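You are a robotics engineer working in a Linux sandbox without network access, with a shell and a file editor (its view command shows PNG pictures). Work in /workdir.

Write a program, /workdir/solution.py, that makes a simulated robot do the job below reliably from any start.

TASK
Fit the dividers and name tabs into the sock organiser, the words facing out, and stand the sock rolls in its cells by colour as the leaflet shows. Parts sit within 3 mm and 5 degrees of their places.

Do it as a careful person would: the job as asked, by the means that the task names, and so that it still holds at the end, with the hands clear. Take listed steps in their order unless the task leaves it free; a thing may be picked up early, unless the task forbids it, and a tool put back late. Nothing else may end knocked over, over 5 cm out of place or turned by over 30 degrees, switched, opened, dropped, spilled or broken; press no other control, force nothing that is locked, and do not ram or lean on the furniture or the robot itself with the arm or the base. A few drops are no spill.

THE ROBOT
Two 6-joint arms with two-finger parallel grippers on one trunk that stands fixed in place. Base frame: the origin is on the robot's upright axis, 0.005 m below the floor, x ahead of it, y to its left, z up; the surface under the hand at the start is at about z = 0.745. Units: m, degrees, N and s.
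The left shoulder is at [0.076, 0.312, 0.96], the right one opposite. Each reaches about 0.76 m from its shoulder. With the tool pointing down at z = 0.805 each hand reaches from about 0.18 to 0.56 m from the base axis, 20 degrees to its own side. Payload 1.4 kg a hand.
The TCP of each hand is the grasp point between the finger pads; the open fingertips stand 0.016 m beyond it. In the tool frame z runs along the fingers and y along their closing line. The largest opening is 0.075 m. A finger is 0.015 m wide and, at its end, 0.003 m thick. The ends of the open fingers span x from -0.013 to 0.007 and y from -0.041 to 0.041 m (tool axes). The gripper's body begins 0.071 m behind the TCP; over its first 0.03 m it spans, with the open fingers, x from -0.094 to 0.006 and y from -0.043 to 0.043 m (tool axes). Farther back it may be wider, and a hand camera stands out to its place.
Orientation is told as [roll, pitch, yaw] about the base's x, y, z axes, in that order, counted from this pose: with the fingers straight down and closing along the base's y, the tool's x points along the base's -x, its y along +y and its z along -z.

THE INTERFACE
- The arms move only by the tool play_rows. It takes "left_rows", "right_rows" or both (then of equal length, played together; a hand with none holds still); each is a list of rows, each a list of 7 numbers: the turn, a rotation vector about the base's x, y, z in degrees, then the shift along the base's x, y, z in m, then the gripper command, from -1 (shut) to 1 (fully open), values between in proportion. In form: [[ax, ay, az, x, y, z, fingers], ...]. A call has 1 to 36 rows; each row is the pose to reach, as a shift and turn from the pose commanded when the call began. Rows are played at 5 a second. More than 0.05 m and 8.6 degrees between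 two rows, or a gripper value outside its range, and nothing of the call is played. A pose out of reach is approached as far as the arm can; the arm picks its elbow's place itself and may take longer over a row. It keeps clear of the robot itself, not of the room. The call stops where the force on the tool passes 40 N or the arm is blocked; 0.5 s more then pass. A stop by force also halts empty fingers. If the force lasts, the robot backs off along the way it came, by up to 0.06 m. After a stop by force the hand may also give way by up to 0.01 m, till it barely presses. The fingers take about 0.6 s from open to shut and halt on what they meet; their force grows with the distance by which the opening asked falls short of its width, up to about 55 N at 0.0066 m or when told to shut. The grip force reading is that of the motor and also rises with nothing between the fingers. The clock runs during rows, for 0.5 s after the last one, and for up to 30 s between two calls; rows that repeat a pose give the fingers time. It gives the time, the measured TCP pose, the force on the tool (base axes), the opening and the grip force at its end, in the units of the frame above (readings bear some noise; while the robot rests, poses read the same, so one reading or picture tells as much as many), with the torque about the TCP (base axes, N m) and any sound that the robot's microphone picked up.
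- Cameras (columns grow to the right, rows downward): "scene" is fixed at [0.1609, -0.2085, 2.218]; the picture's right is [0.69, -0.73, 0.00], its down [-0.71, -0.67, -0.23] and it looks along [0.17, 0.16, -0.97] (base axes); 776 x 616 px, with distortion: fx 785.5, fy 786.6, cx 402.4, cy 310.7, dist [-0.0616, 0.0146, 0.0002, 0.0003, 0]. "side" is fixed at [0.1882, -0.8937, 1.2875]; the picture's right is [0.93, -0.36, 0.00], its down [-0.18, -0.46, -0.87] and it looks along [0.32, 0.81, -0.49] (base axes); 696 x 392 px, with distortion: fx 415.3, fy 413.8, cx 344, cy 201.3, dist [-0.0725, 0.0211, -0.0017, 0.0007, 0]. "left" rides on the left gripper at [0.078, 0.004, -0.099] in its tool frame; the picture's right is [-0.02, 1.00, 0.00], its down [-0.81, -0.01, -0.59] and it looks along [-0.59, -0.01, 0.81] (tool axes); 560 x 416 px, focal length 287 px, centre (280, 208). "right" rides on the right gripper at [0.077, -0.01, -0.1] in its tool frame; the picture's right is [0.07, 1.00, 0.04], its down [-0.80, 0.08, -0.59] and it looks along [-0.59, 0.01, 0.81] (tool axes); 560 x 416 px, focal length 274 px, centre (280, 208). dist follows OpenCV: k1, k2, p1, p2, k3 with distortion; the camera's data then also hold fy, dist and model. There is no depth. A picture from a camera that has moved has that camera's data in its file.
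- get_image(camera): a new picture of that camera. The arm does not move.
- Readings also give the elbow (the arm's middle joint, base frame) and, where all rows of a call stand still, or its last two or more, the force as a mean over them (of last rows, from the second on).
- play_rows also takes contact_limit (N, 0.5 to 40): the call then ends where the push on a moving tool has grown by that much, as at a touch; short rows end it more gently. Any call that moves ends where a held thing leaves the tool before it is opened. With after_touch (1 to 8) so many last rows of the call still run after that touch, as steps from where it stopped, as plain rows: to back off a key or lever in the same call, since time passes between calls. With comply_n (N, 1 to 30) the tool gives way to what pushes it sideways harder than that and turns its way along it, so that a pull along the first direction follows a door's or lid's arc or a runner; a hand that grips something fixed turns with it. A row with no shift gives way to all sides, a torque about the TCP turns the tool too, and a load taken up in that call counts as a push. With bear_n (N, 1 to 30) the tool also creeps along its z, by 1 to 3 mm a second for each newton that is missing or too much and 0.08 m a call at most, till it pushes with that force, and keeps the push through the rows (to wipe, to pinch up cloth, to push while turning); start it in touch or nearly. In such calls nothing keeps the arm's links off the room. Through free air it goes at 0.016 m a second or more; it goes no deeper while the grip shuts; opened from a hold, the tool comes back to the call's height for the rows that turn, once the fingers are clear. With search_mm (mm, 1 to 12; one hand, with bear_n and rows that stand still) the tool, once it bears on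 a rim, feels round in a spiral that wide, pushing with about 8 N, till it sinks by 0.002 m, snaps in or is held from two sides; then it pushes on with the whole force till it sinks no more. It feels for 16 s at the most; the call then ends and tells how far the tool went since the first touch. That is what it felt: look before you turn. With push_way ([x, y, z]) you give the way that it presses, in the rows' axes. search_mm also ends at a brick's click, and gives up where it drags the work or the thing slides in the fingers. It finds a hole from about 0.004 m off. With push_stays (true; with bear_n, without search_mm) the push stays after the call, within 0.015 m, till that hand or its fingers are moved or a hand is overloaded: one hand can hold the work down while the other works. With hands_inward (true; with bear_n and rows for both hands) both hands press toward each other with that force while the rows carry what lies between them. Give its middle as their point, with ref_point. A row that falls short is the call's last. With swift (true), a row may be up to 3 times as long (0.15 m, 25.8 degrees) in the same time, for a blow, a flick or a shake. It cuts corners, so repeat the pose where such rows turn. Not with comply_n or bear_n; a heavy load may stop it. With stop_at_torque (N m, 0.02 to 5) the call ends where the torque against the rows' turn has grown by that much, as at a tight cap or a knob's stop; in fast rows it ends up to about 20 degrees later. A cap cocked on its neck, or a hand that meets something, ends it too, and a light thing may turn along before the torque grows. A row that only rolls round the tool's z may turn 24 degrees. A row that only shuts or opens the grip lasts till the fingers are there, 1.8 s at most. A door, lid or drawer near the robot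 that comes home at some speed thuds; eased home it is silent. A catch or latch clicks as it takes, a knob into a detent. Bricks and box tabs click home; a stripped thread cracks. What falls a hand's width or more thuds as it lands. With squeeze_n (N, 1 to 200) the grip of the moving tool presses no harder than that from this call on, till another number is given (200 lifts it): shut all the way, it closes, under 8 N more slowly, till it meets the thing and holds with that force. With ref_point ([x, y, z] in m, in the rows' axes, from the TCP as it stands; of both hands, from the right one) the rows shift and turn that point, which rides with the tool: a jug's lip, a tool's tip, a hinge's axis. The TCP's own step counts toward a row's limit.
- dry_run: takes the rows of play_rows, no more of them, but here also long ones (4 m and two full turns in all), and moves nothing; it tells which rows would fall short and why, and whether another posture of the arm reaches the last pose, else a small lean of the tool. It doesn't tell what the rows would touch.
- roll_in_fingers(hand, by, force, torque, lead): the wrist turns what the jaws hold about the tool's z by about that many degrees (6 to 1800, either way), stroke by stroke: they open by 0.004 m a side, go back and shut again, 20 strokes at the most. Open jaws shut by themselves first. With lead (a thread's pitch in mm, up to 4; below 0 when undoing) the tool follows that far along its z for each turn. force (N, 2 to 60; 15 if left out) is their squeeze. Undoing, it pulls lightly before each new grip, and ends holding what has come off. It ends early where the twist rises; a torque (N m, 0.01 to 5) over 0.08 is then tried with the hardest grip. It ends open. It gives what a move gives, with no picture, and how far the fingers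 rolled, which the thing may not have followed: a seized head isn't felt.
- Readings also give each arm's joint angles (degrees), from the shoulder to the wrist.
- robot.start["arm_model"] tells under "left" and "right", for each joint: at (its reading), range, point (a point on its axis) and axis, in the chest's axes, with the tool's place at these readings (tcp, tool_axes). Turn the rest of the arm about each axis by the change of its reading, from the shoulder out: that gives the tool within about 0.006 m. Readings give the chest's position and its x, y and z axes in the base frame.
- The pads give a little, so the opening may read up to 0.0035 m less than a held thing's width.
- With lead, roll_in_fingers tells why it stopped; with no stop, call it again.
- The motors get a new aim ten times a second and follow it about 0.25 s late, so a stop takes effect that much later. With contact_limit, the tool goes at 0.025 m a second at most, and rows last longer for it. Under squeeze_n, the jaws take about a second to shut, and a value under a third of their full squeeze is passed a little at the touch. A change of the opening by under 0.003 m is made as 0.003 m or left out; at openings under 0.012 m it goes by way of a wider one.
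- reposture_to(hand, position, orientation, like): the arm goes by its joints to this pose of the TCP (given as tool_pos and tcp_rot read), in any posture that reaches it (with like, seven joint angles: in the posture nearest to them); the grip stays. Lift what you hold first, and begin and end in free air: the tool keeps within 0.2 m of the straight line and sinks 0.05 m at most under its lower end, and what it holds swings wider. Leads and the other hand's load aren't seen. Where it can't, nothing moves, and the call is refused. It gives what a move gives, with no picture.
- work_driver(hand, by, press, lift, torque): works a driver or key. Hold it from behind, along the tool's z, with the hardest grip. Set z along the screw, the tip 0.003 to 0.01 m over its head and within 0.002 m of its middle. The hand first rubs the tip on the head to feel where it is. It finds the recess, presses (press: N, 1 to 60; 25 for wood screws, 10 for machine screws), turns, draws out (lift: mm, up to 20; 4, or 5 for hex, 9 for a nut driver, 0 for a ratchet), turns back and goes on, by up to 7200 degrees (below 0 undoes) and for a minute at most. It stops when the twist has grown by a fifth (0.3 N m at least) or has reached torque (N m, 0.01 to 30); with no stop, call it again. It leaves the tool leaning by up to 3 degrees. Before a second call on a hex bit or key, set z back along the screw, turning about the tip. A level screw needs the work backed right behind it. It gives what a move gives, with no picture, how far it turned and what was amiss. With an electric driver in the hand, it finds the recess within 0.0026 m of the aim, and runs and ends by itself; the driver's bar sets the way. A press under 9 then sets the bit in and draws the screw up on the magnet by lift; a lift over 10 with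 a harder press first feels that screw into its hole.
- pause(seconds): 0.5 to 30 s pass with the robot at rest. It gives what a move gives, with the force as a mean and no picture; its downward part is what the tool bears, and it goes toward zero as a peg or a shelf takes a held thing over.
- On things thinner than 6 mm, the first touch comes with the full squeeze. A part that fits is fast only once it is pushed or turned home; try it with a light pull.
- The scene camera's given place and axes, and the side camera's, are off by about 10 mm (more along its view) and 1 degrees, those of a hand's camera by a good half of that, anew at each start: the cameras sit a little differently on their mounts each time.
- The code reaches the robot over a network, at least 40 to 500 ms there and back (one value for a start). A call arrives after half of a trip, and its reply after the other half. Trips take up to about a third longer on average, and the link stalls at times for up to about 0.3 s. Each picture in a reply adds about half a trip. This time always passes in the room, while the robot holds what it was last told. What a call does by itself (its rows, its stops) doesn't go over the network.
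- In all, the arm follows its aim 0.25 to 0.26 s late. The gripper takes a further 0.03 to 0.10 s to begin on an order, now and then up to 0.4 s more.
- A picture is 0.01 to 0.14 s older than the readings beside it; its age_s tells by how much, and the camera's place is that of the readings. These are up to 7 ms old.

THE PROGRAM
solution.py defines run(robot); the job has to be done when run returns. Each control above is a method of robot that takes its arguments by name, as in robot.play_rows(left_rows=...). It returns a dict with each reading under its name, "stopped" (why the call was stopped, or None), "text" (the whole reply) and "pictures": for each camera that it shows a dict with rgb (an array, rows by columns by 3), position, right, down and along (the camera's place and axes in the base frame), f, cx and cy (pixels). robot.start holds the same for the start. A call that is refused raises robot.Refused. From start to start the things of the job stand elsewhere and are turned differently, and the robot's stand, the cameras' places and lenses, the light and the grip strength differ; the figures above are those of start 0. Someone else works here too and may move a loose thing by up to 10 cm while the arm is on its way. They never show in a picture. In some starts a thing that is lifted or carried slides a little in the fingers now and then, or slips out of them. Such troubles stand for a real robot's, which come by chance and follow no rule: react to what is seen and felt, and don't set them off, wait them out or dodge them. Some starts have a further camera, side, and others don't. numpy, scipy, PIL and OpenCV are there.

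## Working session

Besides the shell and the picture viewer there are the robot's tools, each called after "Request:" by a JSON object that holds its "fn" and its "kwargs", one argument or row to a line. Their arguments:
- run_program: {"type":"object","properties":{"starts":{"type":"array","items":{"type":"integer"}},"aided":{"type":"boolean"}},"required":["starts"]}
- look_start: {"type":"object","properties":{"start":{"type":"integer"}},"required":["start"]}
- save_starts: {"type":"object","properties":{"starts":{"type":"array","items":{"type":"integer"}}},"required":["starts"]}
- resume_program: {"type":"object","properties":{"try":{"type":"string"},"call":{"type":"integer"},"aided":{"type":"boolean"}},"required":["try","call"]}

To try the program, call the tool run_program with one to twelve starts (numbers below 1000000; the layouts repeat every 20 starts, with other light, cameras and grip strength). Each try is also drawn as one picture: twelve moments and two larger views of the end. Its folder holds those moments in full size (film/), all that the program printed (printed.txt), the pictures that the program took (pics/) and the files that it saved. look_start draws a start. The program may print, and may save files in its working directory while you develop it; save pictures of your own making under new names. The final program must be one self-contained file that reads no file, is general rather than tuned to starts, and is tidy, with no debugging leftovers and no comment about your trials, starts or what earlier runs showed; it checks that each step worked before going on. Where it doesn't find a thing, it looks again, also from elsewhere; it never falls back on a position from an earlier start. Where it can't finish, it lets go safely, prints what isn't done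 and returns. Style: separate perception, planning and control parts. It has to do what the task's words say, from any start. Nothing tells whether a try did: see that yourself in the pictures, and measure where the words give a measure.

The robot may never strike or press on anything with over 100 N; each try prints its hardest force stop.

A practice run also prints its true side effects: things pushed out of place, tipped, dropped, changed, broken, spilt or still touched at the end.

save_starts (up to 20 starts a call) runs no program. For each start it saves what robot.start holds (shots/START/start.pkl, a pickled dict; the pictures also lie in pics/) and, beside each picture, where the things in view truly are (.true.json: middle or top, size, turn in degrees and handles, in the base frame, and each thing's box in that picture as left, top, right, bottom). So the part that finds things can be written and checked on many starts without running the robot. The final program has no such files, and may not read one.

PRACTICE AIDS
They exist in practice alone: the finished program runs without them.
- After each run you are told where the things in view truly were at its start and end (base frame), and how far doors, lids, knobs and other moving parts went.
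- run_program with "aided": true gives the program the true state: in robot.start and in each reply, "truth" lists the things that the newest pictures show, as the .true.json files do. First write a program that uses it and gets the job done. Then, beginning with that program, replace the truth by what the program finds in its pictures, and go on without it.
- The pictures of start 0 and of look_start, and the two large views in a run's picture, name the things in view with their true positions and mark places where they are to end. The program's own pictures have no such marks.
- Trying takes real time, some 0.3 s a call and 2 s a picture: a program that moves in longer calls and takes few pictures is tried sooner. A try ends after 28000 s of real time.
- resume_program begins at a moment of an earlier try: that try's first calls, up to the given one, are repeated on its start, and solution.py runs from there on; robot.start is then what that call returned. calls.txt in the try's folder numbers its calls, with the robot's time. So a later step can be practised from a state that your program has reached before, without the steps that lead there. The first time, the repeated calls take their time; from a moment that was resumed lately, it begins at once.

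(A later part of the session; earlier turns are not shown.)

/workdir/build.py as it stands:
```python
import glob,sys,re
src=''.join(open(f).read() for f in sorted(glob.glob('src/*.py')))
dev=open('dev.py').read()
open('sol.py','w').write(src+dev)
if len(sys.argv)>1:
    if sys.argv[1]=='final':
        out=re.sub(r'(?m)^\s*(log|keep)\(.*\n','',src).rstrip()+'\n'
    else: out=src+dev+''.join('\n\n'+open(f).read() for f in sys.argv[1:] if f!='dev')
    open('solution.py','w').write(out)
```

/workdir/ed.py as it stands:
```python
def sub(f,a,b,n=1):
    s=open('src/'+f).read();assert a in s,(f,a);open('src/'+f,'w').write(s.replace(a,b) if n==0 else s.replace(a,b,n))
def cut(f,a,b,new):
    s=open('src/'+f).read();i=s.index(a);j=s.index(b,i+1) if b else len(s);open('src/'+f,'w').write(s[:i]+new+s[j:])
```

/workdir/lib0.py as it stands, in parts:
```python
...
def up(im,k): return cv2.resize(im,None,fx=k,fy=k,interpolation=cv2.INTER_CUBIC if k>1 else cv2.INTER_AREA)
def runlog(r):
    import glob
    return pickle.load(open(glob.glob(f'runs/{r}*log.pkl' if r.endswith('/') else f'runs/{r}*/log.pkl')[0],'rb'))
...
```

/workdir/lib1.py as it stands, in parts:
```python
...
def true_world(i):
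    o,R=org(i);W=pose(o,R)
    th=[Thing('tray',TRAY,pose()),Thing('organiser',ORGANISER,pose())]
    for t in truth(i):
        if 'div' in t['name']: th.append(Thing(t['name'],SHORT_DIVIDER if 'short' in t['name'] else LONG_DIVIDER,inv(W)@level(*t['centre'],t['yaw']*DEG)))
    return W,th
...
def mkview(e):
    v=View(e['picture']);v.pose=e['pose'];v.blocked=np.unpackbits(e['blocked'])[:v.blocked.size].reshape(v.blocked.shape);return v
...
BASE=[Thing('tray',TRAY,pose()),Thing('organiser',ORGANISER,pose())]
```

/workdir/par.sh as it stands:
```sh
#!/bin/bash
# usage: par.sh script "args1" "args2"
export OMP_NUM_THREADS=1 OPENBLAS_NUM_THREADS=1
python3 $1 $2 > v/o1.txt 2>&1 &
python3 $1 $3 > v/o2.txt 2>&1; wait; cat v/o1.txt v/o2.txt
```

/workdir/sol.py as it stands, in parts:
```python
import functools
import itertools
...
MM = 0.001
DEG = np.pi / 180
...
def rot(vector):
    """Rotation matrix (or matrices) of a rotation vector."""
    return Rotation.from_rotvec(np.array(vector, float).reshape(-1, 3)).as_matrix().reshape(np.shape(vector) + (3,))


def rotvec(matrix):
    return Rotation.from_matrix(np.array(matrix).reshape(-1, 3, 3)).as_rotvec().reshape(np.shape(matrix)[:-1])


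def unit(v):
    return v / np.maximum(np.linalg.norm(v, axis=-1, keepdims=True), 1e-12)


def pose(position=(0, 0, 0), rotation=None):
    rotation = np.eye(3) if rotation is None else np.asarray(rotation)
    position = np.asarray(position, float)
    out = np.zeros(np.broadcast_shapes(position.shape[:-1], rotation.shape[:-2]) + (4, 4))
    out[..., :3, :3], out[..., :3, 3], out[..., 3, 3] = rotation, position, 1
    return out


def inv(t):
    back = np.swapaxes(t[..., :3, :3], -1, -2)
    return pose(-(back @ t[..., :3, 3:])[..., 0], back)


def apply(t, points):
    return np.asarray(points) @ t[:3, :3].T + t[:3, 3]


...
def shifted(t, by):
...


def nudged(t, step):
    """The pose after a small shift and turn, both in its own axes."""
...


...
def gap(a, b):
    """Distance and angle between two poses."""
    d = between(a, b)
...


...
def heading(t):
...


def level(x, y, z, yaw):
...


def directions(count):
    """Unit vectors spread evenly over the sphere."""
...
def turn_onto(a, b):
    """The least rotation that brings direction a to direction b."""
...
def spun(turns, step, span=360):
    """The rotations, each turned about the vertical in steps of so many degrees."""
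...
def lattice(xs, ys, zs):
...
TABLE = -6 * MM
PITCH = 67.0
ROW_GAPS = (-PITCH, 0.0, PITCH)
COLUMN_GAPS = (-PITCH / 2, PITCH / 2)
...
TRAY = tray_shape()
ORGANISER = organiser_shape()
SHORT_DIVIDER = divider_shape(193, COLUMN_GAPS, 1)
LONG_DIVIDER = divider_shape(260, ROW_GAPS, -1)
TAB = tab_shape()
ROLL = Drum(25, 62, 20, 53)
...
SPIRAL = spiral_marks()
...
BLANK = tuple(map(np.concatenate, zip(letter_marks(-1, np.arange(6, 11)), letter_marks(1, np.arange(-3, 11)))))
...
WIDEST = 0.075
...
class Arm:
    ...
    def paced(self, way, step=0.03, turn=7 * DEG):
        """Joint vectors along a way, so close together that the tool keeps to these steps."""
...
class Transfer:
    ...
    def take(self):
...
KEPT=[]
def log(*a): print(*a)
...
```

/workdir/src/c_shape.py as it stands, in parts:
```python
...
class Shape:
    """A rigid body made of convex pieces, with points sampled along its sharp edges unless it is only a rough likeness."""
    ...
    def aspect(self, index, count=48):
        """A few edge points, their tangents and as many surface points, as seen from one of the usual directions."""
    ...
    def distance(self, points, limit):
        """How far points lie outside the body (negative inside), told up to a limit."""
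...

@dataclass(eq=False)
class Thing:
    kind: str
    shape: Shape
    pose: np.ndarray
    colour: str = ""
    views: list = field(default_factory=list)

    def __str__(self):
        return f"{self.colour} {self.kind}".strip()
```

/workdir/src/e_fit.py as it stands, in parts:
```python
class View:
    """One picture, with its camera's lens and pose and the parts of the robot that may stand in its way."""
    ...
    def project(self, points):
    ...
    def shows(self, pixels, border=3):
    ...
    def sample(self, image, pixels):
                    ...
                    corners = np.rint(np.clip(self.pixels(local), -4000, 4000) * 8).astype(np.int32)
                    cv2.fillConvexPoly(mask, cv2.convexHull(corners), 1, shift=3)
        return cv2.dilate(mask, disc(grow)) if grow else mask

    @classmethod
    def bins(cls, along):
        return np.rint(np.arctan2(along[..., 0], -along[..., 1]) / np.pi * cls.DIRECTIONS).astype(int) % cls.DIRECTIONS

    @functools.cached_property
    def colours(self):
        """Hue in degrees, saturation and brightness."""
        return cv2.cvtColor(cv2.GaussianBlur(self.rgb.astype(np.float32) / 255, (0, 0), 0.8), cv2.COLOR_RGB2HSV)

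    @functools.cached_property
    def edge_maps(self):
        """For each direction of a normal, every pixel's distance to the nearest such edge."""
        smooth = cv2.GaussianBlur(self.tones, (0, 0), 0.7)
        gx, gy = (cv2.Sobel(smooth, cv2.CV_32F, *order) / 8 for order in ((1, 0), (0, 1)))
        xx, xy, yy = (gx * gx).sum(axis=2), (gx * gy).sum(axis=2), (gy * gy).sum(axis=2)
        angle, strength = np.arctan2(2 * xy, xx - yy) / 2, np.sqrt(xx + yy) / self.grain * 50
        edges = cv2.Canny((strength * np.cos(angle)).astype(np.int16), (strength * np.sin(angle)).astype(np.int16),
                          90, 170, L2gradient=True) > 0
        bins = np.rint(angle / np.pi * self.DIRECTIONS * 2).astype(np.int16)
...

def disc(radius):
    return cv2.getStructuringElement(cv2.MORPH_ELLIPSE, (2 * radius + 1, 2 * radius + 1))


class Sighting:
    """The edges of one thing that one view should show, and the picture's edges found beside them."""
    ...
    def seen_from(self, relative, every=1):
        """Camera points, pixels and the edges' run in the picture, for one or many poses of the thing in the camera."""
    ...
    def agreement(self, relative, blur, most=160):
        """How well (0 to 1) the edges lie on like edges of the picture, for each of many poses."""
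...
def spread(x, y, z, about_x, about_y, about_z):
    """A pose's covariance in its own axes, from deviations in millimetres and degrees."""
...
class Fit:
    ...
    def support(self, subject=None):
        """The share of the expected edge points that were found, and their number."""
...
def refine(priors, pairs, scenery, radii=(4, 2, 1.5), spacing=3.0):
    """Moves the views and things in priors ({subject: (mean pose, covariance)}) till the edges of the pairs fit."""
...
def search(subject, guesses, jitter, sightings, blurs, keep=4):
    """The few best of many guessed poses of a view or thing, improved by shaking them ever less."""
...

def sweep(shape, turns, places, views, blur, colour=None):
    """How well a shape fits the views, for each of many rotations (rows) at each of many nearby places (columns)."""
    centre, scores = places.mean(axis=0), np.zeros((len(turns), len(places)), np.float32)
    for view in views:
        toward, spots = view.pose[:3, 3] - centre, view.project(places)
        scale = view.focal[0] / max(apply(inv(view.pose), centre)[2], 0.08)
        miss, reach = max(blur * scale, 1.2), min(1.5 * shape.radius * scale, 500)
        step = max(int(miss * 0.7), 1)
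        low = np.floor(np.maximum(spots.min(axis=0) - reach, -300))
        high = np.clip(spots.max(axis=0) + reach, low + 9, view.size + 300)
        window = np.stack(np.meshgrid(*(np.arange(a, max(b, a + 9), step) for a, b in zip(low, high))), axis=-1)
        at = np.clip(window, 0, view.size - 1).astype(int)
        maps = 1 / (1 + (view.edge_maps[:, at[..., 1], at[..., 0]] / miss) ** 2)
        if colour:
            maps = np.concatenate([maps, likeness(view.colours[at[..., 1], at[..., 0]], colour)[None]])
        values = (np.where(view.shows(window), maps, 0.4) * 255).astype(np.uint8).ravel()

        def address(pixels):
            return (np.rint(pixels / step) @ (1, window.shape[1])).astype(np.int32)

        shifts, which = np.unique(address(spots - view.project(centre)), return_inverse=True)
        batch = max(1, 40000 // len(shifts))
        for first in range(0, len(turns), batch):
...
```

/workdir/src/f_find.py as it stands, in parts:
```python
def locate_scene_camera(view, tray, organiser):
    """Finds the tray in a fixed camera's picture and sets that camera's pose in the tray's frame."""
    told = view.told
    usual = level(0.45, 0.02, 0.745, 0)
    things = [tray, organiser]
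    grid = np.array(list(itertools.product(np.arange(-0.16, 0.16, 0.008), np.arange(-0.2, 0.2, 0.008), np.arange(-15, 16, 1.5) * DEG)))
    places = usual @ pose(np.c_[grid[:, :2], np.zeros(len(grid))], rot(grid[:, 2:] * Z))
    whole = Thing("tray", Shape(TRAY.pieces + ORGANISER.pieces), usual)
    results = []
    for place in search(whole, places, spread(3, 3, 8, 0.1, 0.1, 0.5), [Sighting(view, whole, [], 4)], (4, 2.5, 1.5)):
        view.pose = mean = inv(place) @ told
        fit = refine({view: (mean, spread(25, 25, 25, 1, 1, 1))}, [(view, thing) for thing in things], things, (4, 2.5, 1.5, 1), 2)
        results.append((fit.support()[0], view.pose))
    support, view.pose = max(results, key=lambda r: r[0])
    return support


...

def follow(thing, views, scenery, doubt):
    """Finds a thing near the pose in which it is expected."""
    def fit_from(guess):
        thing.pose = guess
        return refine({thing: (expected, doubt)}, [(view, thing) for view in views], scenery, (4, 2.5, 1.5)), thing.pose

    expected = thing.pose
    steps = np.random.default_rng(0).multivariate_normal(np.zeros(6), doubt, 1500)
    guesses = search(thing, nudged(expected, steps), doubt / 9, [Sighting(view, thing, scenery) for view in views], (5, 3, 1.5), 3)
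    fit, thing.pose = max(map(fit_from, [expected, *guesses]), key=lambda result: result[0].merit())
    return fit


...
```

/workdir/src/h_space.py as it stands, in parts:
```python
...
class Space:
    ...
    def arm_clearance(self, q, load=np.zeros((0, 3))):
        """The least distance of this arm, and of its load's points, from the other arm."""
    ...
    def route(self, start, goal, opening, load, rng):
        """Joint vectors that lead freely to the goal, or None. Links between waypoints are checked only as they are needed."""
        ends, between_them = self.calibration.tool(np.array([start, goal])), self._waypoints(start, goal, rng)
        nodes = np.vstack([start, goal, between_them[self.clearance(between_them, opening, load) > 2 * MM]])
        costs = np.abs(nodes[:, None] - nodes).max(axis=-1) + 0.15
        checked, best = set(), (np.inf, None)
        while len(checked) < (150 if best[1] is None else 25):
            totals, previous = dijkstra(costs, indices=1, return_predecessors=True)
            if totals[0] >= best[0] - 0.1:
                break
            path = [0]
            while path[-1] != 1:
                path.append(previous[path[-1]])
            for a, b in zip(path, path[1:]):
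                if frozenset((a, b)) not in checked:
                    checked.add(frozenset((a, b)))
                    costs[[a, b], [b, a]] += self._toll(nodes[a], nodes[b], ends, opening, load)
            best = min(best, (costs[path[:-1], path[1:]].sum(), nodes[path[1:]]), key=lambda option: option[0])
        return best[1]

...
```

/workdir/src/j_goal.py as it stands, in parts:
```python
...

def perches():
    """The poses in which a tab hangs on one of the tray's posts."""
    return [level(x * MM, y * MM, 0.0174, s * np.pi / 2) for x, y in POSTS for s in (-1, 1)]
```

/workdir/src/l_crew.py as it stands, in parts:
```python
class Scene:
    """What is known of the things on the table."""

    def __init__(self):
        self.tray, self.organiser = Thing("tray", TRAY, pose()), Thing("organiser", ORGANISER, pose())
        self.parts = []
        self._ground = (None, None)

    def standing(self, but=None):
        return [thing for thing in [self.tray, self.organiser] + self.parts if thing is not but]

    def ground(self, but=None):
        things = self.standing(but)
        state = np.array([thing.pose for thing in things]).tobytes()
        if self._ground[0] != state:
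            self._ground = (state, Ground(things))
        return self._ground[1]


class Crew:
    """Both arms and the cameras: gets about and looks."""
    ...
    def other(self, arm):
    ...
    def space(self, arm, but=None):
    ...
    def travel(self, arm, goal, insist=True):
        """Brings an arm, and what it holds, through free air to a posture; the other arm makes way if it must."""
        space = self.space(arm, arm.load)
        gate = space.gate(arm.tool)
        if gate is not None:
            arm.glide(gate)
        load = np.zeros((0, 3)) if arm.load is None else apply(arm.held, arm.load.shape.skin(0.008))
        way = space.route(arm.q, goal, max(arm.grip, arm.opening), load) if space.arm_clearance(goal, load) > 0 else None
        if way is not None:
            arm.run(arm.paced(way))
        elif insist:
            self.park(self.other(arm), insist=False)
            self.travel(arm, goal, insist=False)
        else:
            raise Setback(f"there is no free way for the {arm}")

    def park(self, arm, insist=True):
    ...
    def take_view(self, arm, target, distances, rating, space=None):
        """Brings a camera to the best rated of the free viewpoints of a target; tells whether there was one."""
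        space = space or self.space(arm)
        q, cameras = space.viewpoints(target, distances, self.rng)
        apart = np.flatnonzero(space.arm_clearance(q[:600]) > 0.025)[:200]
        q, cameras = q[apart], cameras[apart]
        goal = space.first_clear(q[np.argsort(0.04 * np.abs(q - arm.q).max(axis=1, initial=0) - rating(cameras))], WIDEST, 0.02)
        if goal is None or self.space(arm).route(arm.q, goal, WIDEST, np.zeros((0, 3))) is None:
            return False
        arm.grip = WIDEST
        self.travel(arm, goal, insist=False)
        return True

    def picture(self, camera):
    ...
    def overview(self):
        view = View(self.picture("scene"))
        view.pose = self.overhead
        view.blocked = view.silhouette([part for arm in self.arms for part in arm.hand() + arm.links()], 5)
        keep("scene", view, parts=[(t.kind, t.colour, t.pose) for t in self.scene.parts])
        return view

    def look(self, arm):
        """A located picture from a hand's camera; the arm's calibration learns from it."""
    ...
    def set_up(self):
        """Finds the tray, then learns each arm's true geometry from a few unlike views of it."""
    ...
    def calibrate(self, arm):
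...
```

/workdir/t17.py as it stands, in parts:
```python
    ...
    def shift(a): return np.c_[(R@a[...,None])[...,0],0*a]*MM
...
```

```bash
cd /workdir && python3 - <<'E'
from ed import *
cut('e_fit.py','''    @functools.cached_property
    def colours''','''    @functools.cached_property
    def edge_maps''','''    @functools.cached_property
    def oddness(self):
        """How much (0 to 1) each pixel's colour, whatever its brightness, differs from its surroundings."""
        ratio = np.log((cv2.GaussianBlur(self.rgb, (0, 0), 0.7) + np.float32(12)) / (cv2.medianBlur(self.rgb, 75) + np.float32(12)))
        return np.tanh(ratio.std(axis=2) / 0.115)

''')
sub('e_fit.py','views, blur, colour=None):','views, blur, colourful=False):')
sub('e_fit.py','''        if colour:
            maps = np.concatenate([maps, likeness(view.colours[at[..., 1], at[..., 0]], colour)[None]])''','''        if colourful:
            maps = np.concatenate([maps, view.oddness[None, at[..., 1], at[..., 0]]])''')
sub('e_fit.py','if colour:','if colourful:')
sub('c_shape.py','''    views: list = field(default_factory=list)
''','''    found: bool = True
    views: list = field(default_factory=list)
''')
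cut('f_find.py','def follow(',None,'''def follow(thing, views, scenery, doubt, count=1500):
    """Finds a thing near the pose in which it is expected."""
    def fit_from(guess):
        thing.pose = guess
        return refine({thing: (expected, doubt)}, [(view, thing) for view in views], scenery, (4, 2.5, 1.5)), thing.pose

    expected = thing.pose
    steps = np.random.default_rng(0).multivariate_normal(np.zeros(6), doubt, count)
    jitter = doubt / 9 * (1500 / count) ** 0.5
    guesses = search(thing, nudged(expected, steps), jitter, [Sighting(view, thing, scenery) for view in views], (5, 3, 1.5), 3)
    fit, thing.pose = max(map(fit_from, [expected, *guesses]), key=lambda result: result[0].merit())
    return fit


def texture(thing, views, scenery, marks):
    """How well (0 to 1) the views show like edges at the marks on a thing; unseen marks count as a toss-up."""
    sightings = [s for s in (Sighting(view, thing, scenery, 2, marks) for view in views) if len(s)]
    found = sum(len(s) * s.agreement(inv(s.view.pose) @ thing.pose, np.hypot(1.5, s.wobble)) for s in sightings)
    return (found + 2) / (sum(map(len, sightings)) + 5)


def tint(thing, views, scenery):
    """A thing's colour as a complex number: its angle is the hue, its length the saturation."""
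    skin = thing.shape.skin(0.002)
    sightings = [Sighting(view, thing, scenery, 1, (skin, np.ones_like(skin))) for view in views]
    rgb = np.concatenate([[(9, 9, 9)]] + [s.view.sample(s.view.rgb, s.view.project(apply(thing.pose, s.points)))
                                          for s in sightings if len(s)]).astype(np.float32)
    hue, saturation, _ = cv2.cvtColor(rgb[None, rgb.max(axis=1) < 250] / 255, cv2.COLOR_RGB2HSV)[0].T
    return complex(np.median(saturation * np.cos(hue * DEG)), np.median(saturation * np.sin(hue * DEG)))


def off_colour(seen, part):
    """How far a seen tint is from the one that a part should have."""
    hue, saturation = TINTS[str(part)]
    return abs(seen - saturation * np.exp(1j * hue * DEG))


def credence(thing, views, scenery, fit):
    """How sure (0 to 1) a fit is; PLAUSIBLE lies between what true parts and what clutter give."""
    share = fit.support(views[0] if len(views) == 1 else None)[0]
    if thing.shape is ROLL:
        return (share + texture(thing, views, scenery, SPIRAL)) / 2
    if thing.shape is TAB:
        return share - max(texture(thing, views, scenery, BLANK) - 0.3, 0) / 2
    return share


def overlap(thing, scenery):
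    """The share of a thing's surface that would lie well inside other things or under the table."""
    points = apply(thing.pose, thing.shape.skin(0.004))
    depths = [other.shape.distance(apply(inv(other.pose), points), MM) for other in scenery if other is not thing]
    return np.mean(np.min(depths + [points[:, 2] - TABLE + MM], axis=0) < -1.2 * MM)


def lying_turns(shape):
    """The rotations in which a shape may lie on a flat top, as far as its outline tells them apart."""
    if shape is ROLL:
        return np.concatenate([np.eye(3)[None], spun(rot(X * np.pi / 2), 10, 180)])
    if shape is TAB:
        return spun(rot([0 * X, X * np.pi / 2, Y * np.pi / 2]), 10, 180)
    return np.concatenate([spun(np.eye(3), 1.5, 180), spun(rot(X * np.pi / 2), 1.5)])


def leads(shape, views, spots, radius, count):
    """Poses near some spots in which the views may show a shape, the likeliest first."""
    tile, heights = (0.04, [1, 5, 9, 13, 17]) if len(views) > 1 else (0.12, [shape.corners[:, 2].max() / MM - 2])
    turns, grid = lying_turns(shape), lattice(*[np.arange(-tile / 2, tile / 2, 2 * MM)] * 2, np.multiply(heights, MM))
    centres = lattice(np.arange(-0.2, 0.3, tile) + tile / 2, np.arange(-0.6, 0.59, tile) + tile / 2, [0])
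    poses, scores = [], []
    for centre in centres[cKDTree(spots[:, :2]).query(centres[:, :2])[0] < radius + tile / 2]:
        table = sweep(shape, turns, centre + grid, views, 2 * MM, colourful=shape is TAB)
        best = np.argsort(-table.max(axis=0))[:300]
        poses.append(pose(centre + grid[best], turns[table.argmax(axis=0)[best]]))
        scores.append(table.max(axis=0)[best])
    poses, scores = np.concatenate(poses), np.concatenate(scores)
    for _ in range(count):
        lead = poses[scores.argmax()]
        log("   lead", round(float(scores.max()), 2), (lead[:3, 3] / MM).round())
        scores[shape.distance(apply(inv(lead), poses[:, :3, 3]), 0.03) < 3 * MM + 0.3 * np.ptp(shape.corners[:, 1])] = 0
        yield lead


def pin_down(shape, lead, views, scenery):
    """Fits a shape to a lead in close views, whichever way it lies; gives the thing, its credence and its fit's merit."""
    thing, results = Thing("", shape, lead), []

    def rate(fit):
        trust = credence(thing, views, scenery, fit) - 2 * overlap(thing, scenery)
        share, count = fit.support()
        results.append(((trust - 0.35) * count / max(share, 1e-6), trust, thing.pose))

    if shape is TAB:
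        turns, places = spun(turn_onto(directions(200), Z), 12), lead[:3, 3] + lattice(*[np.arange(-9, 10, 2) * MM] * 3)
        table = sweep(shape, turns, places, views, 2 * MM)
        for best in np.argsort(-table.max(axis=1))[:20]:
            thing.pose = pose(places[table[best].argmax()], turns[best])
            rate(refine({thing: (thing.pose, spread(4, 4, 4, 15, 15, 15))}, [(view, thing) for view in views], scenery, (6, 3, 1.5)))
        for thing.pose in max(results, key=lambda result: result[0])[2] @ pose(rotation=rot(np.eye(3) * np.pi)):
            rate(follow(thing, views, scenery, spread(1, 1, 2, 5, 2, 2), 300))
    else:
        rate(follow(thing, views, scenery, spread(3, 3, 3, 2, 2, 2) if shape is ROLL else spread(20, 3, 3, 4, 1, 1.5), 3000))
        if results[0][1] < PLAUSIBLE + 0.1:
            thing.pose = shifted(lead, 0.02 * unit(views[-1].pose[:3, 3] - lead[:3, 3]))
            rate(follow(thing, views, scenery, spread(12, 12, 20, 35, 35, 35) if shape is ROLL else spread(20, 15, 15, 70, 7, 7), 30000))
    merit, trust, thing.pose = max(results, key=lambda result: result[0])
    return thing, trust, merit


''')
sub('f_find.py','def locate_scene_camera','''PLAUSIBLE = 0.42
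TINTS = {"red sock roll": (358, 0.66), "pink sock roll": (333, 0.33), "yellow sock roll": (45, 0.7),
         "white sock roll": (30, 0.1), "teal sock roll": (180, 0.5), "blue sock roll": (224, 0.45),
         "orange name tab": (28, 0.7), "yellow name tab": (52, 0.7), "green name tab": (135, 0.5)}


def locate_scene_camera''')
cut('l_crew.py','class Scene:','    def ground(','''class Scene:
    """What is known of the things on the table. A part that isn't found has the pose near which it is expected."""

    def __init__(self, slots):
        self.tray, self.organiser = Thing("tray", TRAY, pose()), Thing("organiser", ORGANISER, pose())
        self.parts = [Thing(slot.kind, slot.shape, pose(STOCK[slot.kind]), slot.colour, found=False) for slot in slots]
        self._ground = (None, None)

    def standing(self, but=None):
        return [thing for thing in [self.tray, self.organiser] + self.parts if thing.found and thing is not but]

    def missing(self, *shapes):
        return [part for part in self.parts if not part.found and (not shapes or part.shape in shapes)]

''')
sub('l_crew.py',"max(arm.grip, arm.opening), load) if","max(arm.grip, arm.opening), load, self.rng) if")
sub('l_crew.py',"""        if goal is None or self.space(arm).route(arm.q, goal, WIDEST, np.zeros((0, 3))) is None:
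            return False
        arm.grip = WIDEST
        self.travel(arm, goal, insist=False)
        return True
""","""        way = None if goal is None else self.space(arm).route(arm.q, goal, WIDEST, np.zeros((0, 3)), self.rng)
        if way is not None:
            arm.grip = WIDEST
            arm.run(arm.paced(way))
        return way is not None
""")
sub('h_space.py','''        ends, between_them = self.calibration''','''        if self.arm_clearance(goal, load) < 0:
            return None
        ends, between_them = self.calibration''')
sub('l_crew.py',"load, self.rng) if space.arm_clearance(goal, load) > 0 else None","load, self.rng)")
cut('j_goal.py','@dataclass','def perches','''STOCK = {"short divider": (0, -0.22, 0), "long divider": (0, -0.3, 0), "name tab": (0, -0.41, 0), "sock roll": (0.05, 0.3, 0)}


@dataclass(eq=False)
class Slot:
    """One place that the leaflet shows, in the organiser's frame."""
    kind: str
    shape: Shape
    pose: np.ndarray
    colour: str
    where: str

    def __str__(self):
        return f"{self.colour} {self.kind} {self.where}".strip()


def leaflet():
    """The leaflet's steps in their order; the slots of one step may be filled in any order."""
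    columns = (("left", PITCH), ("middle", 0.0), ("right", -PITCH))
    steps = [[Slot("short divider", SHORT_DIVIDER, level(x * MM, 0, 0.03, np.pi / 2), "", f"in the {name} grooves")
              for name, x in zip(("far", "middle", "near"), ROW_GAPS[::-1])],
             [Slot("long divider", LONG_DIVIDER, level(0, y * MM, 0.03, 0), "", f"in the {name} grooves")
              for name, y in zip(("left", "right"), COLUMN_GAPS[::-1])],
             [Slot("name tab", TAB, level(-0.1355, y * MM, 0.0437, -np.pi / 2), colour, f"before the {name} column")
              for colour, (name, y) in zip(("yellow", "orange", "green"), columns)]]
    for (name, y), far, near in zip(columns, ("blue", "red", "teal"), ("yellow", "white", "pink")):
        steps.append([Slot("sock roll", ROLL, level((1.5 - row) * PITCH * MM, y * MM, 0.039, 0), colour,
                           f"in row {row + 1} of the {name} column") for row, colour in enumerate((far, far, near, near))])
    return steps


''')
open('src/l_scout.py','w').write('''class Scout:
    """Finds the parts whose places aren't known, with pictures taken while nothing else is being moved."""

    def __init__(self, crew):
        self.crew, self.scene, self.views = crew, crew.scene, []
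        for arm in crew.arms:
            crew.park(arm)
        self.overview = crew.overview()

    def close_views(self, thing, count):
        """Views that show a thing well from unlike directions; new ones are taken as needed."""
        top = np.r_[thing.pose[:2, 3], max(apply(thing.pose, thing.shape.corners)[:, 2].max(), 0.03)]
        for attempt in range(count + 1):
            views, rays = [], np.zeros((0, 3))
            for view in sorted(self.views, key=lambda view: gap(view.pose, thing.pose)[0]):
                ray = view.pose[:3, 3] - top
                framed = view.shows(view.project(apply(thing.pose, thing.shape.skin(0.01)))).mean() > 0.8
                if framed and np.linalg.norm(ray) < 0.3 + thing.shape.radius and np.all(rays @ unit(ray) < np.cos(25 * DEG)):
                    views, rays = views + [view], np.vstack([rays, unit(ray)])
            if len(views) >= count or attempt == count or not self._add_view(top, rays):
                return views[:4]

    def _add_view(self, target, rays):
        def rating(cameras):
            toward = cameras[:, :3, 3] - target
            return 0.5 * np.minimum(unit(toward)[:, 2], 0.75) - (unit(toward) @ rays.T).max(axis=1, initial=0.4) - np.linalg.norm(toward, axis=1)

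        for arm in self.crew.arms[::1 if target[1] > 0 else -1]:
            if self.crew.take_view(arm, target, (0.18, 0.27), rating):
                self.views.append(self.crew.look(arm))
                return True
        return False

    def find_missing(self):
        for shapes, count in (((ROLL,), 2), ((LONG_DIVIDER, SHORT_DIVIDER), 2), ((TAB,), 3)):
            for radius in (0.25, 1.0):
                if self.scene.missing(*shapes):
                    self._hunt(shapes, count + (radius > 0.5), radius)

    def _hunt(self, shapes, count, radius):
        wanted, found, views = self.scene.missing(*shapes), [], [self.overview]
        if TAB in shapes:
            self.close_views(wanted[0], count)
            views = self.views + views
        for lead in leads(shapes[-1], views, np.array([part.pose[:3, 3] for part in wanted]), radius, len(wanted) + 4):
            views = self.close_views(Thing("", shapes[-1], lead), count) + [self.overview]
            thing, trust, merit = max((pin_down(shape, lead, views, self.scene.standing()) for shape in shapes if self.scene.missing(shape)),
                                      key=lambda result: result[2])
            log("   pinned", len(views), round(trust, 2), round(merit), (thing.pose[:3, 3] / MM).round(1), (rotvec(thing.pose[:3, :3]) / DEG).round())
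            if trust > PLAUSIBLE:
                part = self.scene.missing(thing.shape)[0]
                part.pose, part.views, part.found = thing.pose, views, True
                found.append(part)
            if len(found) == len(wanted):
                break
        if wanted[0].colour and found:
            self._tell_apart(found, wanted)

    def _tell_apart(self, found, wanted):
        """Shares the wanted parts' colours out among those that were found."""
        tints = [tint(part, part.views, self.scene.standing()) for part in found]
        order = linear_sum_assignment([[off_colour(seen, part) ** 2 for part in wanted] for seen in tints])[1]
        colours = [wanted[k].colour for k in order] + [part.colour for k, part in enumerate(wanted) if k not in order]
        for part, colour in zip(found + self.scene.missing(found[0].shape), colours):
            part.colour = colour
        log("   tints", [(p.colour, round(np.angle(t) / DEG), round(abs(t), 2)) for p, t in zip(found, tints)])


''')
E
cat > ex9.py <<'E'
def run(robot):
    scene=Scene(sum(leaflet(),[]));crew=Crew(robot,scene);t0=time.process_time()
    try:
        crew.set_up()
        for arm in crew.arms:
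            crew.calibrate(arm);crew.park(arm)
        print('cpu',time.process_time()-t0)
        Scout(crew).find_missing();print('cpu',time.process_time()-t0)
        for arm in crew.arms: crew.park(arm)
        crew.overview();print('missing',[str(p) for p in scene.missing()])
    except Exception:
        import traceback;print(traceback.format_exc())
    finally:
        pickle.dump(KEPT,open('log.pkl','wb'));print('\n'*3000)
E
sed -i 's/for t in self.scene.parts\]/for t in self.scene.parts if t.found]/' src/l_crew.py
python3 build.py ex9.py
cat > t37.py <<'E'
from lib1 import *
import sys
class FC:
    def __init__(s,L,ov,vs): s.scene=Scene(sum(leaflet(),[]));s.arms=[];s.o=mkview(L[ov])
    def overview(s): return s.o
L=runlog(sys.argv[1]);c=FC(L,0,0);S=Scout(c);S.views=[mkview(e) for e in L[1:19]];t0=time.time()
S.find_missing();print(time.time()-t0)
E
python3 t37.py 013_start18
```

```text
   lead 0.64 [-136.  390.   29.]
   pinned 1 0.7 24 [-134.9  390.1   29.2] [69. 69. 70.]
   lead 0.64 [-132.  242.   29.]
   pinned 2 0.53 35 [-133.3  240.1   31.8] [0. 0. 0.]
   lead 0.63 [-32. 352.  29.]
   pinned 1 0.55 17 [-34.6 345.6  44.3] [-1. -1. 27.]
   lead 0.63 [190. 254.  29.]
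   pinned 2 0.65 51 [193.  256.4  26.2] [ 0. -2.  0.]
   lead 0.61 [ 38. 196.  29.]
   pinned 4 0.64 122 [ 35.2 196.5  31.3] [0. 0. 0.]
   lead 0.61 [-176.  556.   29.]
   pinned 1 0.44 7 [-176.5  555.6   28.8] [69. 68. 70.]
   lead 0.6 [114. 162.  29.]
   pinned 2 0.64 47 [112.1 162.7  30.6] [ 1. -0.  0.]
   lead 0.6 [ 20. 270.  29.]
   pinned 3 0.62 107 [ 20.8 267.8  31.5] [ 1.  0. -0.]
   lead 0.58 [-78. 554.  29.]
   pinned 1 0.53 13 [-79.5 546.1  47.9] [67. 66. 70.]
   lead 0.58 [130. 340.  29.]
   pinned 1 0.58 18 [124.4 336.3  42.9] [ 0. -2. 12.]
   lead 0.58 [-24. 152.  29.]
   pinned 5 0.62 180 [-25.  151.9  31.8] [ 1. -1.  0.]
   lead 0.57 [ 58. 340.  29.]
   pinned 1 0.59 19 [ 54.7 334.3  43.8] [ 3. -0.  2.]
   tints [('yellow', 33, 0.41), ('blue', -139, 0.23), ('pink', 11, 0.38), ('pink', 0, 0.28), ('yellow', 51, 0.54), ('white', 25, 0.41), ('teal', 163, 0.22), ('blue', -136, 0.29), ('red', 24, 0.42), ('white', -2, 0.26), ('teal', 59, 0.12), ('red', 9, 0.39)]
   lead 0.77 [ 48. 104.  20.]
   pinned 5 0.19 -79 [33.6 86.6 28.3] [-31.   1.   2.]
   lead 0.77 [150.  10.  20.]
   pinned 4 0.46 41 [147.5   3.7  31.7] [-22. -23.  88.]
   lead 0.77 [-164. -316.   20.]
   pinned 1 0.7 57 [-163.1 -286.4   20. ] [-2. -2. 90.]
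   lead 0.75 [-164.   -6.   20.]
   pinned 3 0.47 67 [-162.6  -49.3   26.5] [-4. -4. 90.]
   lead 0.74 [ -36. -318.   20.]
   pinned 2 0.66 108 [ -34.  -333.5   21.7] [179.   0.  -0.]
   lead 0.72 [40. 96. 20.]
   pinned 5 -0.6 -78 [32.7 98.8 18. ] [-2. -1.  1.]
   lead 0.72 [-170. -118.   20.]
   pinned 5 0.44 32 [-168.7 -143.2   19.3] [-2. -1. 90.]
   lead 0.45 [  28. -424.    5.]
   pinned 1 0.78 17 [  29.7 -429.8    8.4] [ -10.   56. -149.]
   lead 0.44 [ -52. -256.   17.]
   pinned 3 0.32 -6 [ -51.2 -245.1   23.8] [-14. -37. 174.]
   lead 0.44 [ 128. -434.    9.]
   pinned 1 0.49 8 [ 119.4 -425.6   12.3] [   3. -140.   96.]
   lead 0.44 [  62. -408.    9.]
   pinned 2 0.64 45 [  70.6 -408.    15.8] [ -9.  -6. -58.]
   tints [('green', 45, 0.26), ('orange', 31, 0.34), ('yellow', 35, 0.5)]
35.233217000961304
```

```bash
cd /workdir && python3 - <<'E'
from ed import *
sub('e_fit.py','''

def disc(radius):''','''
    def without(self, things):
        """This view, less the edges that are explained by things whose places are known."""
        explained = np.zeros(self.edge_maps.shape, np.uint8)
        for thing in things:
            _, pixels, along = Sighting(self, thing, things, 1).seen_from(inv(self.pose) @ thing.pose)
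            columns, rows = np.rint(pixels).astype(int).T
            explained[(self.bins(along) + np.arange(-1, 2)[:, None]) % self.DIRECTIONS, rows, columns] = 6
        rest = copy.copy(self)
        rest.edge_maps = np.maximum(self.edge_maps, [cv2.dilate(layer, disc(2)) for layer in explained])
        return rest


def disc(radius):''')
sub('a_geom.py','import functools','import copy\nimport functools')
sub('e_fit.py','''/ miss) ** 2)
        if colourful:''','''/ miss) ** 2)
        maps = np.clip(maps - KK * (ndimage.uniform_filter(maps, (1, 21, 21)) - 0.2), 0, 1)
        if colourful:''')
E
python3 build.py; cat > t38.py <<'E'
from lib1 import *
import sol,sys
sol.log=lambda *a:None;R=pickle.load(open('v/rolls.pkl','rb'))
for e in pickle.load(open('v/scenes.pkl','rb'))[int(sys.argv[1]):int(sys.argv[2])]:
    v=mkview(e);W,th=true_world(e['i']);t0=time.time();line=''
    rolls=[Thing('r',ROLL,pose(p)) for c,p in R[e['i']]]
    for sol.KK in (0,.7):
        F=list(leads(ROLL,[v.without(BASE)],np.array([STOCK['sock roll']]),.25,20))
        line+=' | '+''.join('#' if min(np.hypot(*(f-t.pose)[:2,3]) for t in rolls)<.008 else '.' if f[2,2]>.9 else '_' for f in F)+' '+str(sum(f[2,2]<.9 and min(np.hypot(*(f-t.pose)[:2,3]) for t in rolls)<.008 for f in F))
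        F=list(leads(SHORT_DIVIDER,[v.without(BASE+rolls)],np.array([STOCK['short divider']]),.25,12))
        line+=' '+''.join('#' if any(np.all(abs(apply(inv(t.pose)@f,np.array([X*.09,-X*.09]))[:,:2])<(.14,.007)) for t in th[2:]) and f[2,2]>.9 else '.' if f[2,2]>.9 else '_' for f in F)
    print(str(e['i']).ljust(2),len(rolls),line,round(time.time()-t0,1))
E
./par.sh t38.py "0 10" "10 20"
```

```text
0  12  | #########_#__#____#_ 0 ..#...#...._ | ############________ 0 #_#._.#_____ 4.0
1  12  | ####_#_#__________#_ 0 ............ | ####_##__#__________ 0 ......_..._. 3.9
2  12  | ##########_#________ 0 ............ | ###########_________ 0 ...#......__ 4.0
3  11  | ###########__.______ 0 .._..._._.._ | ###########____.____ 0 .._.__.._.._ 3.5
4  12  | ###########_#_______ 0 .._.._....._ | ############________ 0 _...____.___ 3.6
5  12  | #########_###_______ 0 ....__._##.. | ############________ 0 #..#_.______ 3.7
6  12  | ##########__##______ 1 ._._.#__..._ | ##########_##_______ 2 __._.___.___ 4.2
7  12  | #########.#_._______ 0 ___....__.__ | ##########._._______ 0 _.._________ 3.4
8  12  | #####_#_###_________ 0 ............ | #########___________ 0 ._..__._.___ 4.2
9  11  | ####.#_#_.#_________ 1 ###..._....# | ####._##__#_._______ 3 ###....__.._ 4.0
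10 12  | #########.##________ 0 #.____#._.#_ | ###########__#______ 0 #_.___._____ 3.7
11 12  | #########.#_#_______ 0 .__#_.___... | ##########.#________ 0 __#_._._#.__ 3.9
12 11  | ######_#_#__._______ 1 ##.___._._.. | ######__##_____.____ 1 #_#______.__ 4.0
13 12  | #####_###_##_##_____ 0 ._..._.._.__ | ############________ 0 .___._____._ 3.5
14 11  | ###_##____#_________ 0 .##._...#__. | ###_#_##____________ 0 ._##._..#.__ 3.8
15 12  | ##########_##_______ 0 ##.______.._ | ############________ 0 __#_________ 4.1
16 12  | #########.#_________ 0 ............ | ########.##_________ 0 .......__.__ 3.9
17 12  | ############________ 0 ..........#. | ##########__##______ 0 .........___ 4.0
18 12  | #########_##___#____ 0 .._.__._..._ | ##########__##______ 0 ...._______. 4.0
19 11  | #######_#.#_________ 0 .#.#.__._.#. | ######_#_.##________ 0 ##_.__#__._. 3.9
```

```bash
cd /workdir && python3 - <<'E'
from lib1 import *
import sol
sol.KK=.7;R=pickle.load(open('v/rolls.pkl','rb'))
e=pickle.load(open('v/scenes.pkl','rb'))[3];v=mkview(e);W,th=true_world(3)
print([(t.pose[:3,3]/MM).round() for t in th[2:]])
F=list(leads(SHORT_DIVIDER,[v.without(BASE)],np.array([STOCK['short divider']]),.25,6));print([round(heading(f)/DEG) for f in F])
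for t in th[2:]:
  for w in (v,v.without(BASE)):
    print(sweep(SHORT_DIVIDER,spun(np.eye(3),1.5,180),t.pose[:3,3]+lattice(*[np.arange(-.06,.06,.002)]*2,[0]),[w],.002).max())
E
```

```text
[array([  -1., -183.,   22.]), array([   2., -207.,   22.]), array([  -4., -231.,   22.]), array([   3., -290.,   22.]), array([   3., -332.,   22.])]
   lead 0.54 [-182. -474.   20.]
   lead 0.54 [-176.   -4.   20.]
   lead 0.54 [214. -10.  20.]
   lead 0.54 [-20.  74.  20.]
   lead 0.53 [-24.   2.  20.]
   lead 0.53 [  18. -316.   20.]
[93, 92, 92, 3, -177, 180]
0.49305555
0.45612746
0.46740195
0.44289216
0.5000817
0.45482028
0.51348037
0.46029413
0.5045752
0.45661765
```

```bash
cd /workdir && python3 - <<'E'
from ed import *
cut('e_fit.py','''
    def without(self''','''

def disc(radius)''','')
sub('a_geom.py','import copy\n','')
cut('e_fit.py','def sweep(',None,'''class Chart:
    """A view's evidence for unknown things, laid out on a level plane, where sliding a shape over the table is a mere shift.

    Its layers tell the nearness of unexplained edges for each direction, and lastly how oddly coloured each spot is.
    """

    CELL, HEIGHT = 1.5 * MM, 0.02
    CORNER, CELLS = np.array([-0.4, -0.8]), np.array([620, 1070])

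    def __init__(self, view, known):
        self.view, self.eye = view, view.pose[:3, 3]
        spots = lattice(*(a + np.arange(n) * self.CELL for a, n in zip(self.CORNER, self.CELLS)), [self.HEIGHT])
        local = apply(inv(view.pose), spots).reshape(*self.CELLS, 3)
        pixels = view.pixels(local)
        shown, miss = view.shows(pixels), np.maximum(2 * MM * view.focal[0] / np.maximum(local[..., 2], 0.1), 1.2).astype(np.float32)
        layers = [1 / (1 + (view.sample(edges, pixels) / miss) ** 2) for edges in self._unexplained(known)]
        layers = [near - 0.7 * (cv2.blur(near, (27, 27)) - 0.2) for near in layers] + [view.sample(view.oddness, pixels)]
        self.layers = np.array([np.where(shown, cv2.convertScaleAbs(np.maximum(layer, 0), alpha=255), np.uint8(90)) for layer in layers])

    def _unexplained(self, known):
        explained = np.zeros(self.view.edge_maps.shape, np.uint8)
        for thing in known:
            _, pixels, along = Sighting(self.view, thing, known, 1).seen_from(inv(self.view.pose) @ thing.pose)
            columns, rows = np.rint(pixels).astype(int).T
            explained[(View.bins(along) + np.arange(-1, 2)[:, None]) % View.DIRECTIONS, rows, columns] = 3
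        return np.maximum(self.view.edge_maps, [cv2.dilate(layer, disc(2)) for layer in explained])

    def _address(self, points):
        rays = points - self.eye
        spots = self.eye[:2] + rays[..., :2] * (self.HEIGHT - self.eye[2]) / np.minimum(rays[..., 2:], -MM)
        return (np.rint(np.clip((spots - self.CORNER) / self.CELL, 0, self.CELLS - 1)) @ (self.CELLS[1], 1)).astype(np.int32)

    def sweep(self, shape, turns, places, colourful=False):
        """How well a shape fits, for each of many rotations (rows) at each of many nearby places (columns)."""
        centre = places.mean(axis=0)
        aspects = np.array([shape.aspect(int(index)) for index in ((self.eye - centre) @ turns @ Shape.OUTLOOKS.T).argmax(axis=1)])
        points, tangents, skin = np.moveaxis(aspects @ np.swapaxes(turns, 1, 2)[:, None], 1, 0)
        layers = View.bins(self.view.project(centre + points + tangents * MM) - self.view.project(centre + points))
        probes = self._address(centre + points) + (layers * self.layers[0].size).astype(np.int32)
        if colourful:
            probes = np.hstack([probes, self._address(centre + skin[:, ::3]) + View.DIRECTIONS * self.layers[0].size])
        shifts, which = np.unique(self._address(places) - self._address(centre), return_inverse=True)
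        sums = [self.layers.take(some[..., None] + shifts, mode="clip").sum(axis=1, dtype=np.uint16)
                for some in np.array_split(probes, len(probes) * len(shifts) // 20000 + 1)]
        return np.concatenate(sums)[:, which] / np.float32(255 * probes.shape[1])


''')
cut('f_find.py','def lying_turns','def pin_down','''def lying_turns(shape, thorough):
    """The rotations in which a shape usually lies on a flat top, or all in which it can, as far as its outline tells them apart."""
    upright, flat = np.eye(3)[None], rot(X * np.pi / 2)
    if shape is TAB:
        return spun(rot([0 * X, X * np.pi / 2, Y * np.pi / 2]), 10, 180)
    if shape is ROLL:
        return np.concatenate([upright, spun(flat, 10, 180)]) if thorough else upright
    return np.concatenate([spun(upright, 1.5, 180), spun(flat, 2)]) if thorough else rot(np.arange(-15, 16)[:, None] * DEG * Z)


def leads(shape, turns, charts, spots, radius, count):
    """Poses near some spots in which the charts may show a shape, the likeliest first."""
    tile, heights = 0.04, [1, 5, 9, 13, 17] if shape is TAB else [shape.corners[:, 2].max() / MM - 1]
    grid = lattice(*[np.arange(-tile / 2, tile / 2, 2 * MM)] * 2, np.multiply(heights, MM))
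    centres = lattice(np.arange(-0.2, 0.3, tile) + tile / 2, np.arange(-0.6, 0.59, tile) + tile / 2, [0])
    poses, scores = [], []
    for centre in centres[cKDTree(spots[:, :2]).query(centres[:, :2])[0] < radius]:
        table = sum(chart.sweep(shape, turns, centre + grid, colourful=shape is TAB) for chart in charts)
        best = np.argsort(-table.max(axis=0))[:200]
        poses.append(pose(centre + grid[best], turns[table.argmax(axis=0)[best]]))
        scores.append(table.max(axis=0)[best])
    poses, scores = np.concatenate(poses), np.concatenate(scores)
    for _ in range(count):
        lead = poses[scores.argmax()]
        log("   lead", round(float(scores.max()) - 0.353 * len(charts), 2), (lead[:3, 3] / MM).round())
        scores[shape.distance(apply(inv(lead), poses[:, :3, 3]), 0.03) < 6 * MM + 0.25 * np.ptp(shape.corners[:, 1])] = 0
        yield lead


''')
sub('f_find.py','''        table = sweep(shape, turns, places, views, 2 * MM)
''','''        table = sum(Chart(view, []).sweep(shape, turns, places) for view in views)
''')
cut('l_scout.py','    def find_missing','            views = self.close_views(Thing','''    def find_missing(self):
        for shapes, count in (((ROLL,), 2), ((LONG_DIVIDER, SHORT_DIVIDER), 2), ((TAB,), 3)):
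            for thorough in (False, True):
                if self.scene.missing(*shapes):
                    self._hunt(shapes, count + thorough, thorough)

    def _hunt(self, shapes, count, thorough):
        wanted, found = self.scene.missing(*shapes), []
        for part in wanted:
            self.close_views(part, count)
        charts = [Chart(view, self.scene.standing()) for view in self.views[-5:] + [self.overview]]
        spots = np.array([part.pose[:3, 3] for part in wanted])
        radius = 1.0 if thorough else 0.16 + 0.012 * len(wanted)
        for lead in leads(shapes[-1], lying_turns(shapes[-1], thorough), charts, spots, radius, len(wanted) + 4):
''')
E
python3 build.py ex9.py; python3 t37.py 013_start18
```

```text
   lead 0.33 [192. 256.  30.]
   pinned 1 0.57 18 [191.6 256.2  29.4] [ 1. -1.  0.]
   lead 0.26 [-58. 280.  30.]
   pinned 1 0.57 17 [-57.2 280.   30.1] [-1. -1. -0.]
   lead 0.23 [ 60. 338.  30.]
   pinned 1 0.59 19 [ 54.6 334.2  44.2] [ 3. -0.  2.]
   lead 0.2 [ 36. 196.  30.]
   pinned 4 0.65 122 [ 35.2 196.5  31.3] [0. 0. 0.]
   lead 0.19 [-32. 350.  30.]
   pinned 1 0.55 17 [-34.4 345.9  43.4] [-1. -1. 16.]
   lead 0.17 [130. 340.  30.]
   pinned 1 0.57 18 [124.1 336.1  43.6] [ 0. -2. 12.]
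   lead 0.17 [-24. 152.  30.]
   pinned 5 0.62 181 [-25.  151.9  31.8] [ 1. -1.  1.]
   lead 0.16 [112. 164.  30.]
   pinned 3 0.68 84 [111.6 163.2  30.7] [1. 0. 0.]
   lead 0.16 [-120.  378.   30.]
   pinned 1 0.54 15 [-119.9  377.8   30.1] [-1.  1. -0.]
   lead 0.14 [-132.  242.   30.]
   pinned 2 0.53 35 [-133.2  240.1   32. ] [0. 0. 0.]
   lead 0.09 [ 22. 268.  30.]
   pinned 3 0.61 106 [ 21.2 267.7  31.5] [ 1. -0. -0.]
   lead 0.06 [-106.  174.   30.]
   pinned 4 0.55 112 [-106.8  175.9   32.2] [0. 0. 0.]
   tints [('pink', -1, 0.29), ('teal', 176, 0.23), ('red', 9, 0.39), ('yellow', 51, 0.54), ('red', 10, 0.38), ('pink', -2, 0.26), ('white', 60, 0.11), ('teal', 168, 0.23), ('yellow', 51, 0.39), ('blue', -139, 0.23), ('blue', -135, 0.29), ('white', 81, 0.06)]
   lead 0.46 [   0. -206.   21.]
   pinned 4 0.55 160 [  -0.3 -206.8   22.7] [-0. -0.  0.]
   lead 0.38 [   0. -164.   21.]
   pinned 4 0.59 173 [  -0.3 -164.8   22.5] [0. 0. 1.]
   lead 0.26 [ -34. -332.   21.]
   pinned 2 0.65 123 [  -0.6 -333.6   21.6] [-1.  0. -0.]
   lead 0.25 [   0. -248.   21.]
   pinned 4 0.56 161 [  -0.3 -248.8   22.8] [-0.  0. -0.]
   lead 0.08 [-102. -292.   21.]
   pinned 1 0.6 35 [  -0.4 -291.5   21.3] [-1. -0.  0.]
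   lead 0.43 [-130. -384.    9.]
   pinned 1 0.7 22 [-128.1 -384.5   17.2] [ 97. -29.  -1.]
   lead 0.28 [  72. -408.   17.]
   pinned 2 0.63 44 [  70.7 -408.    15.6] [ -9.  -6. -58.]
   lead 0.25 [  28. -424.    9.]
   pinned 1 0.86 21 [  26.1 -419.9   16.3] [ -20.  113. -112.]
   tints [('green', 124, 0.3), ('orange', 35, 0.5), ('yellow', 56, 0.26)]
19.80831813812256
```

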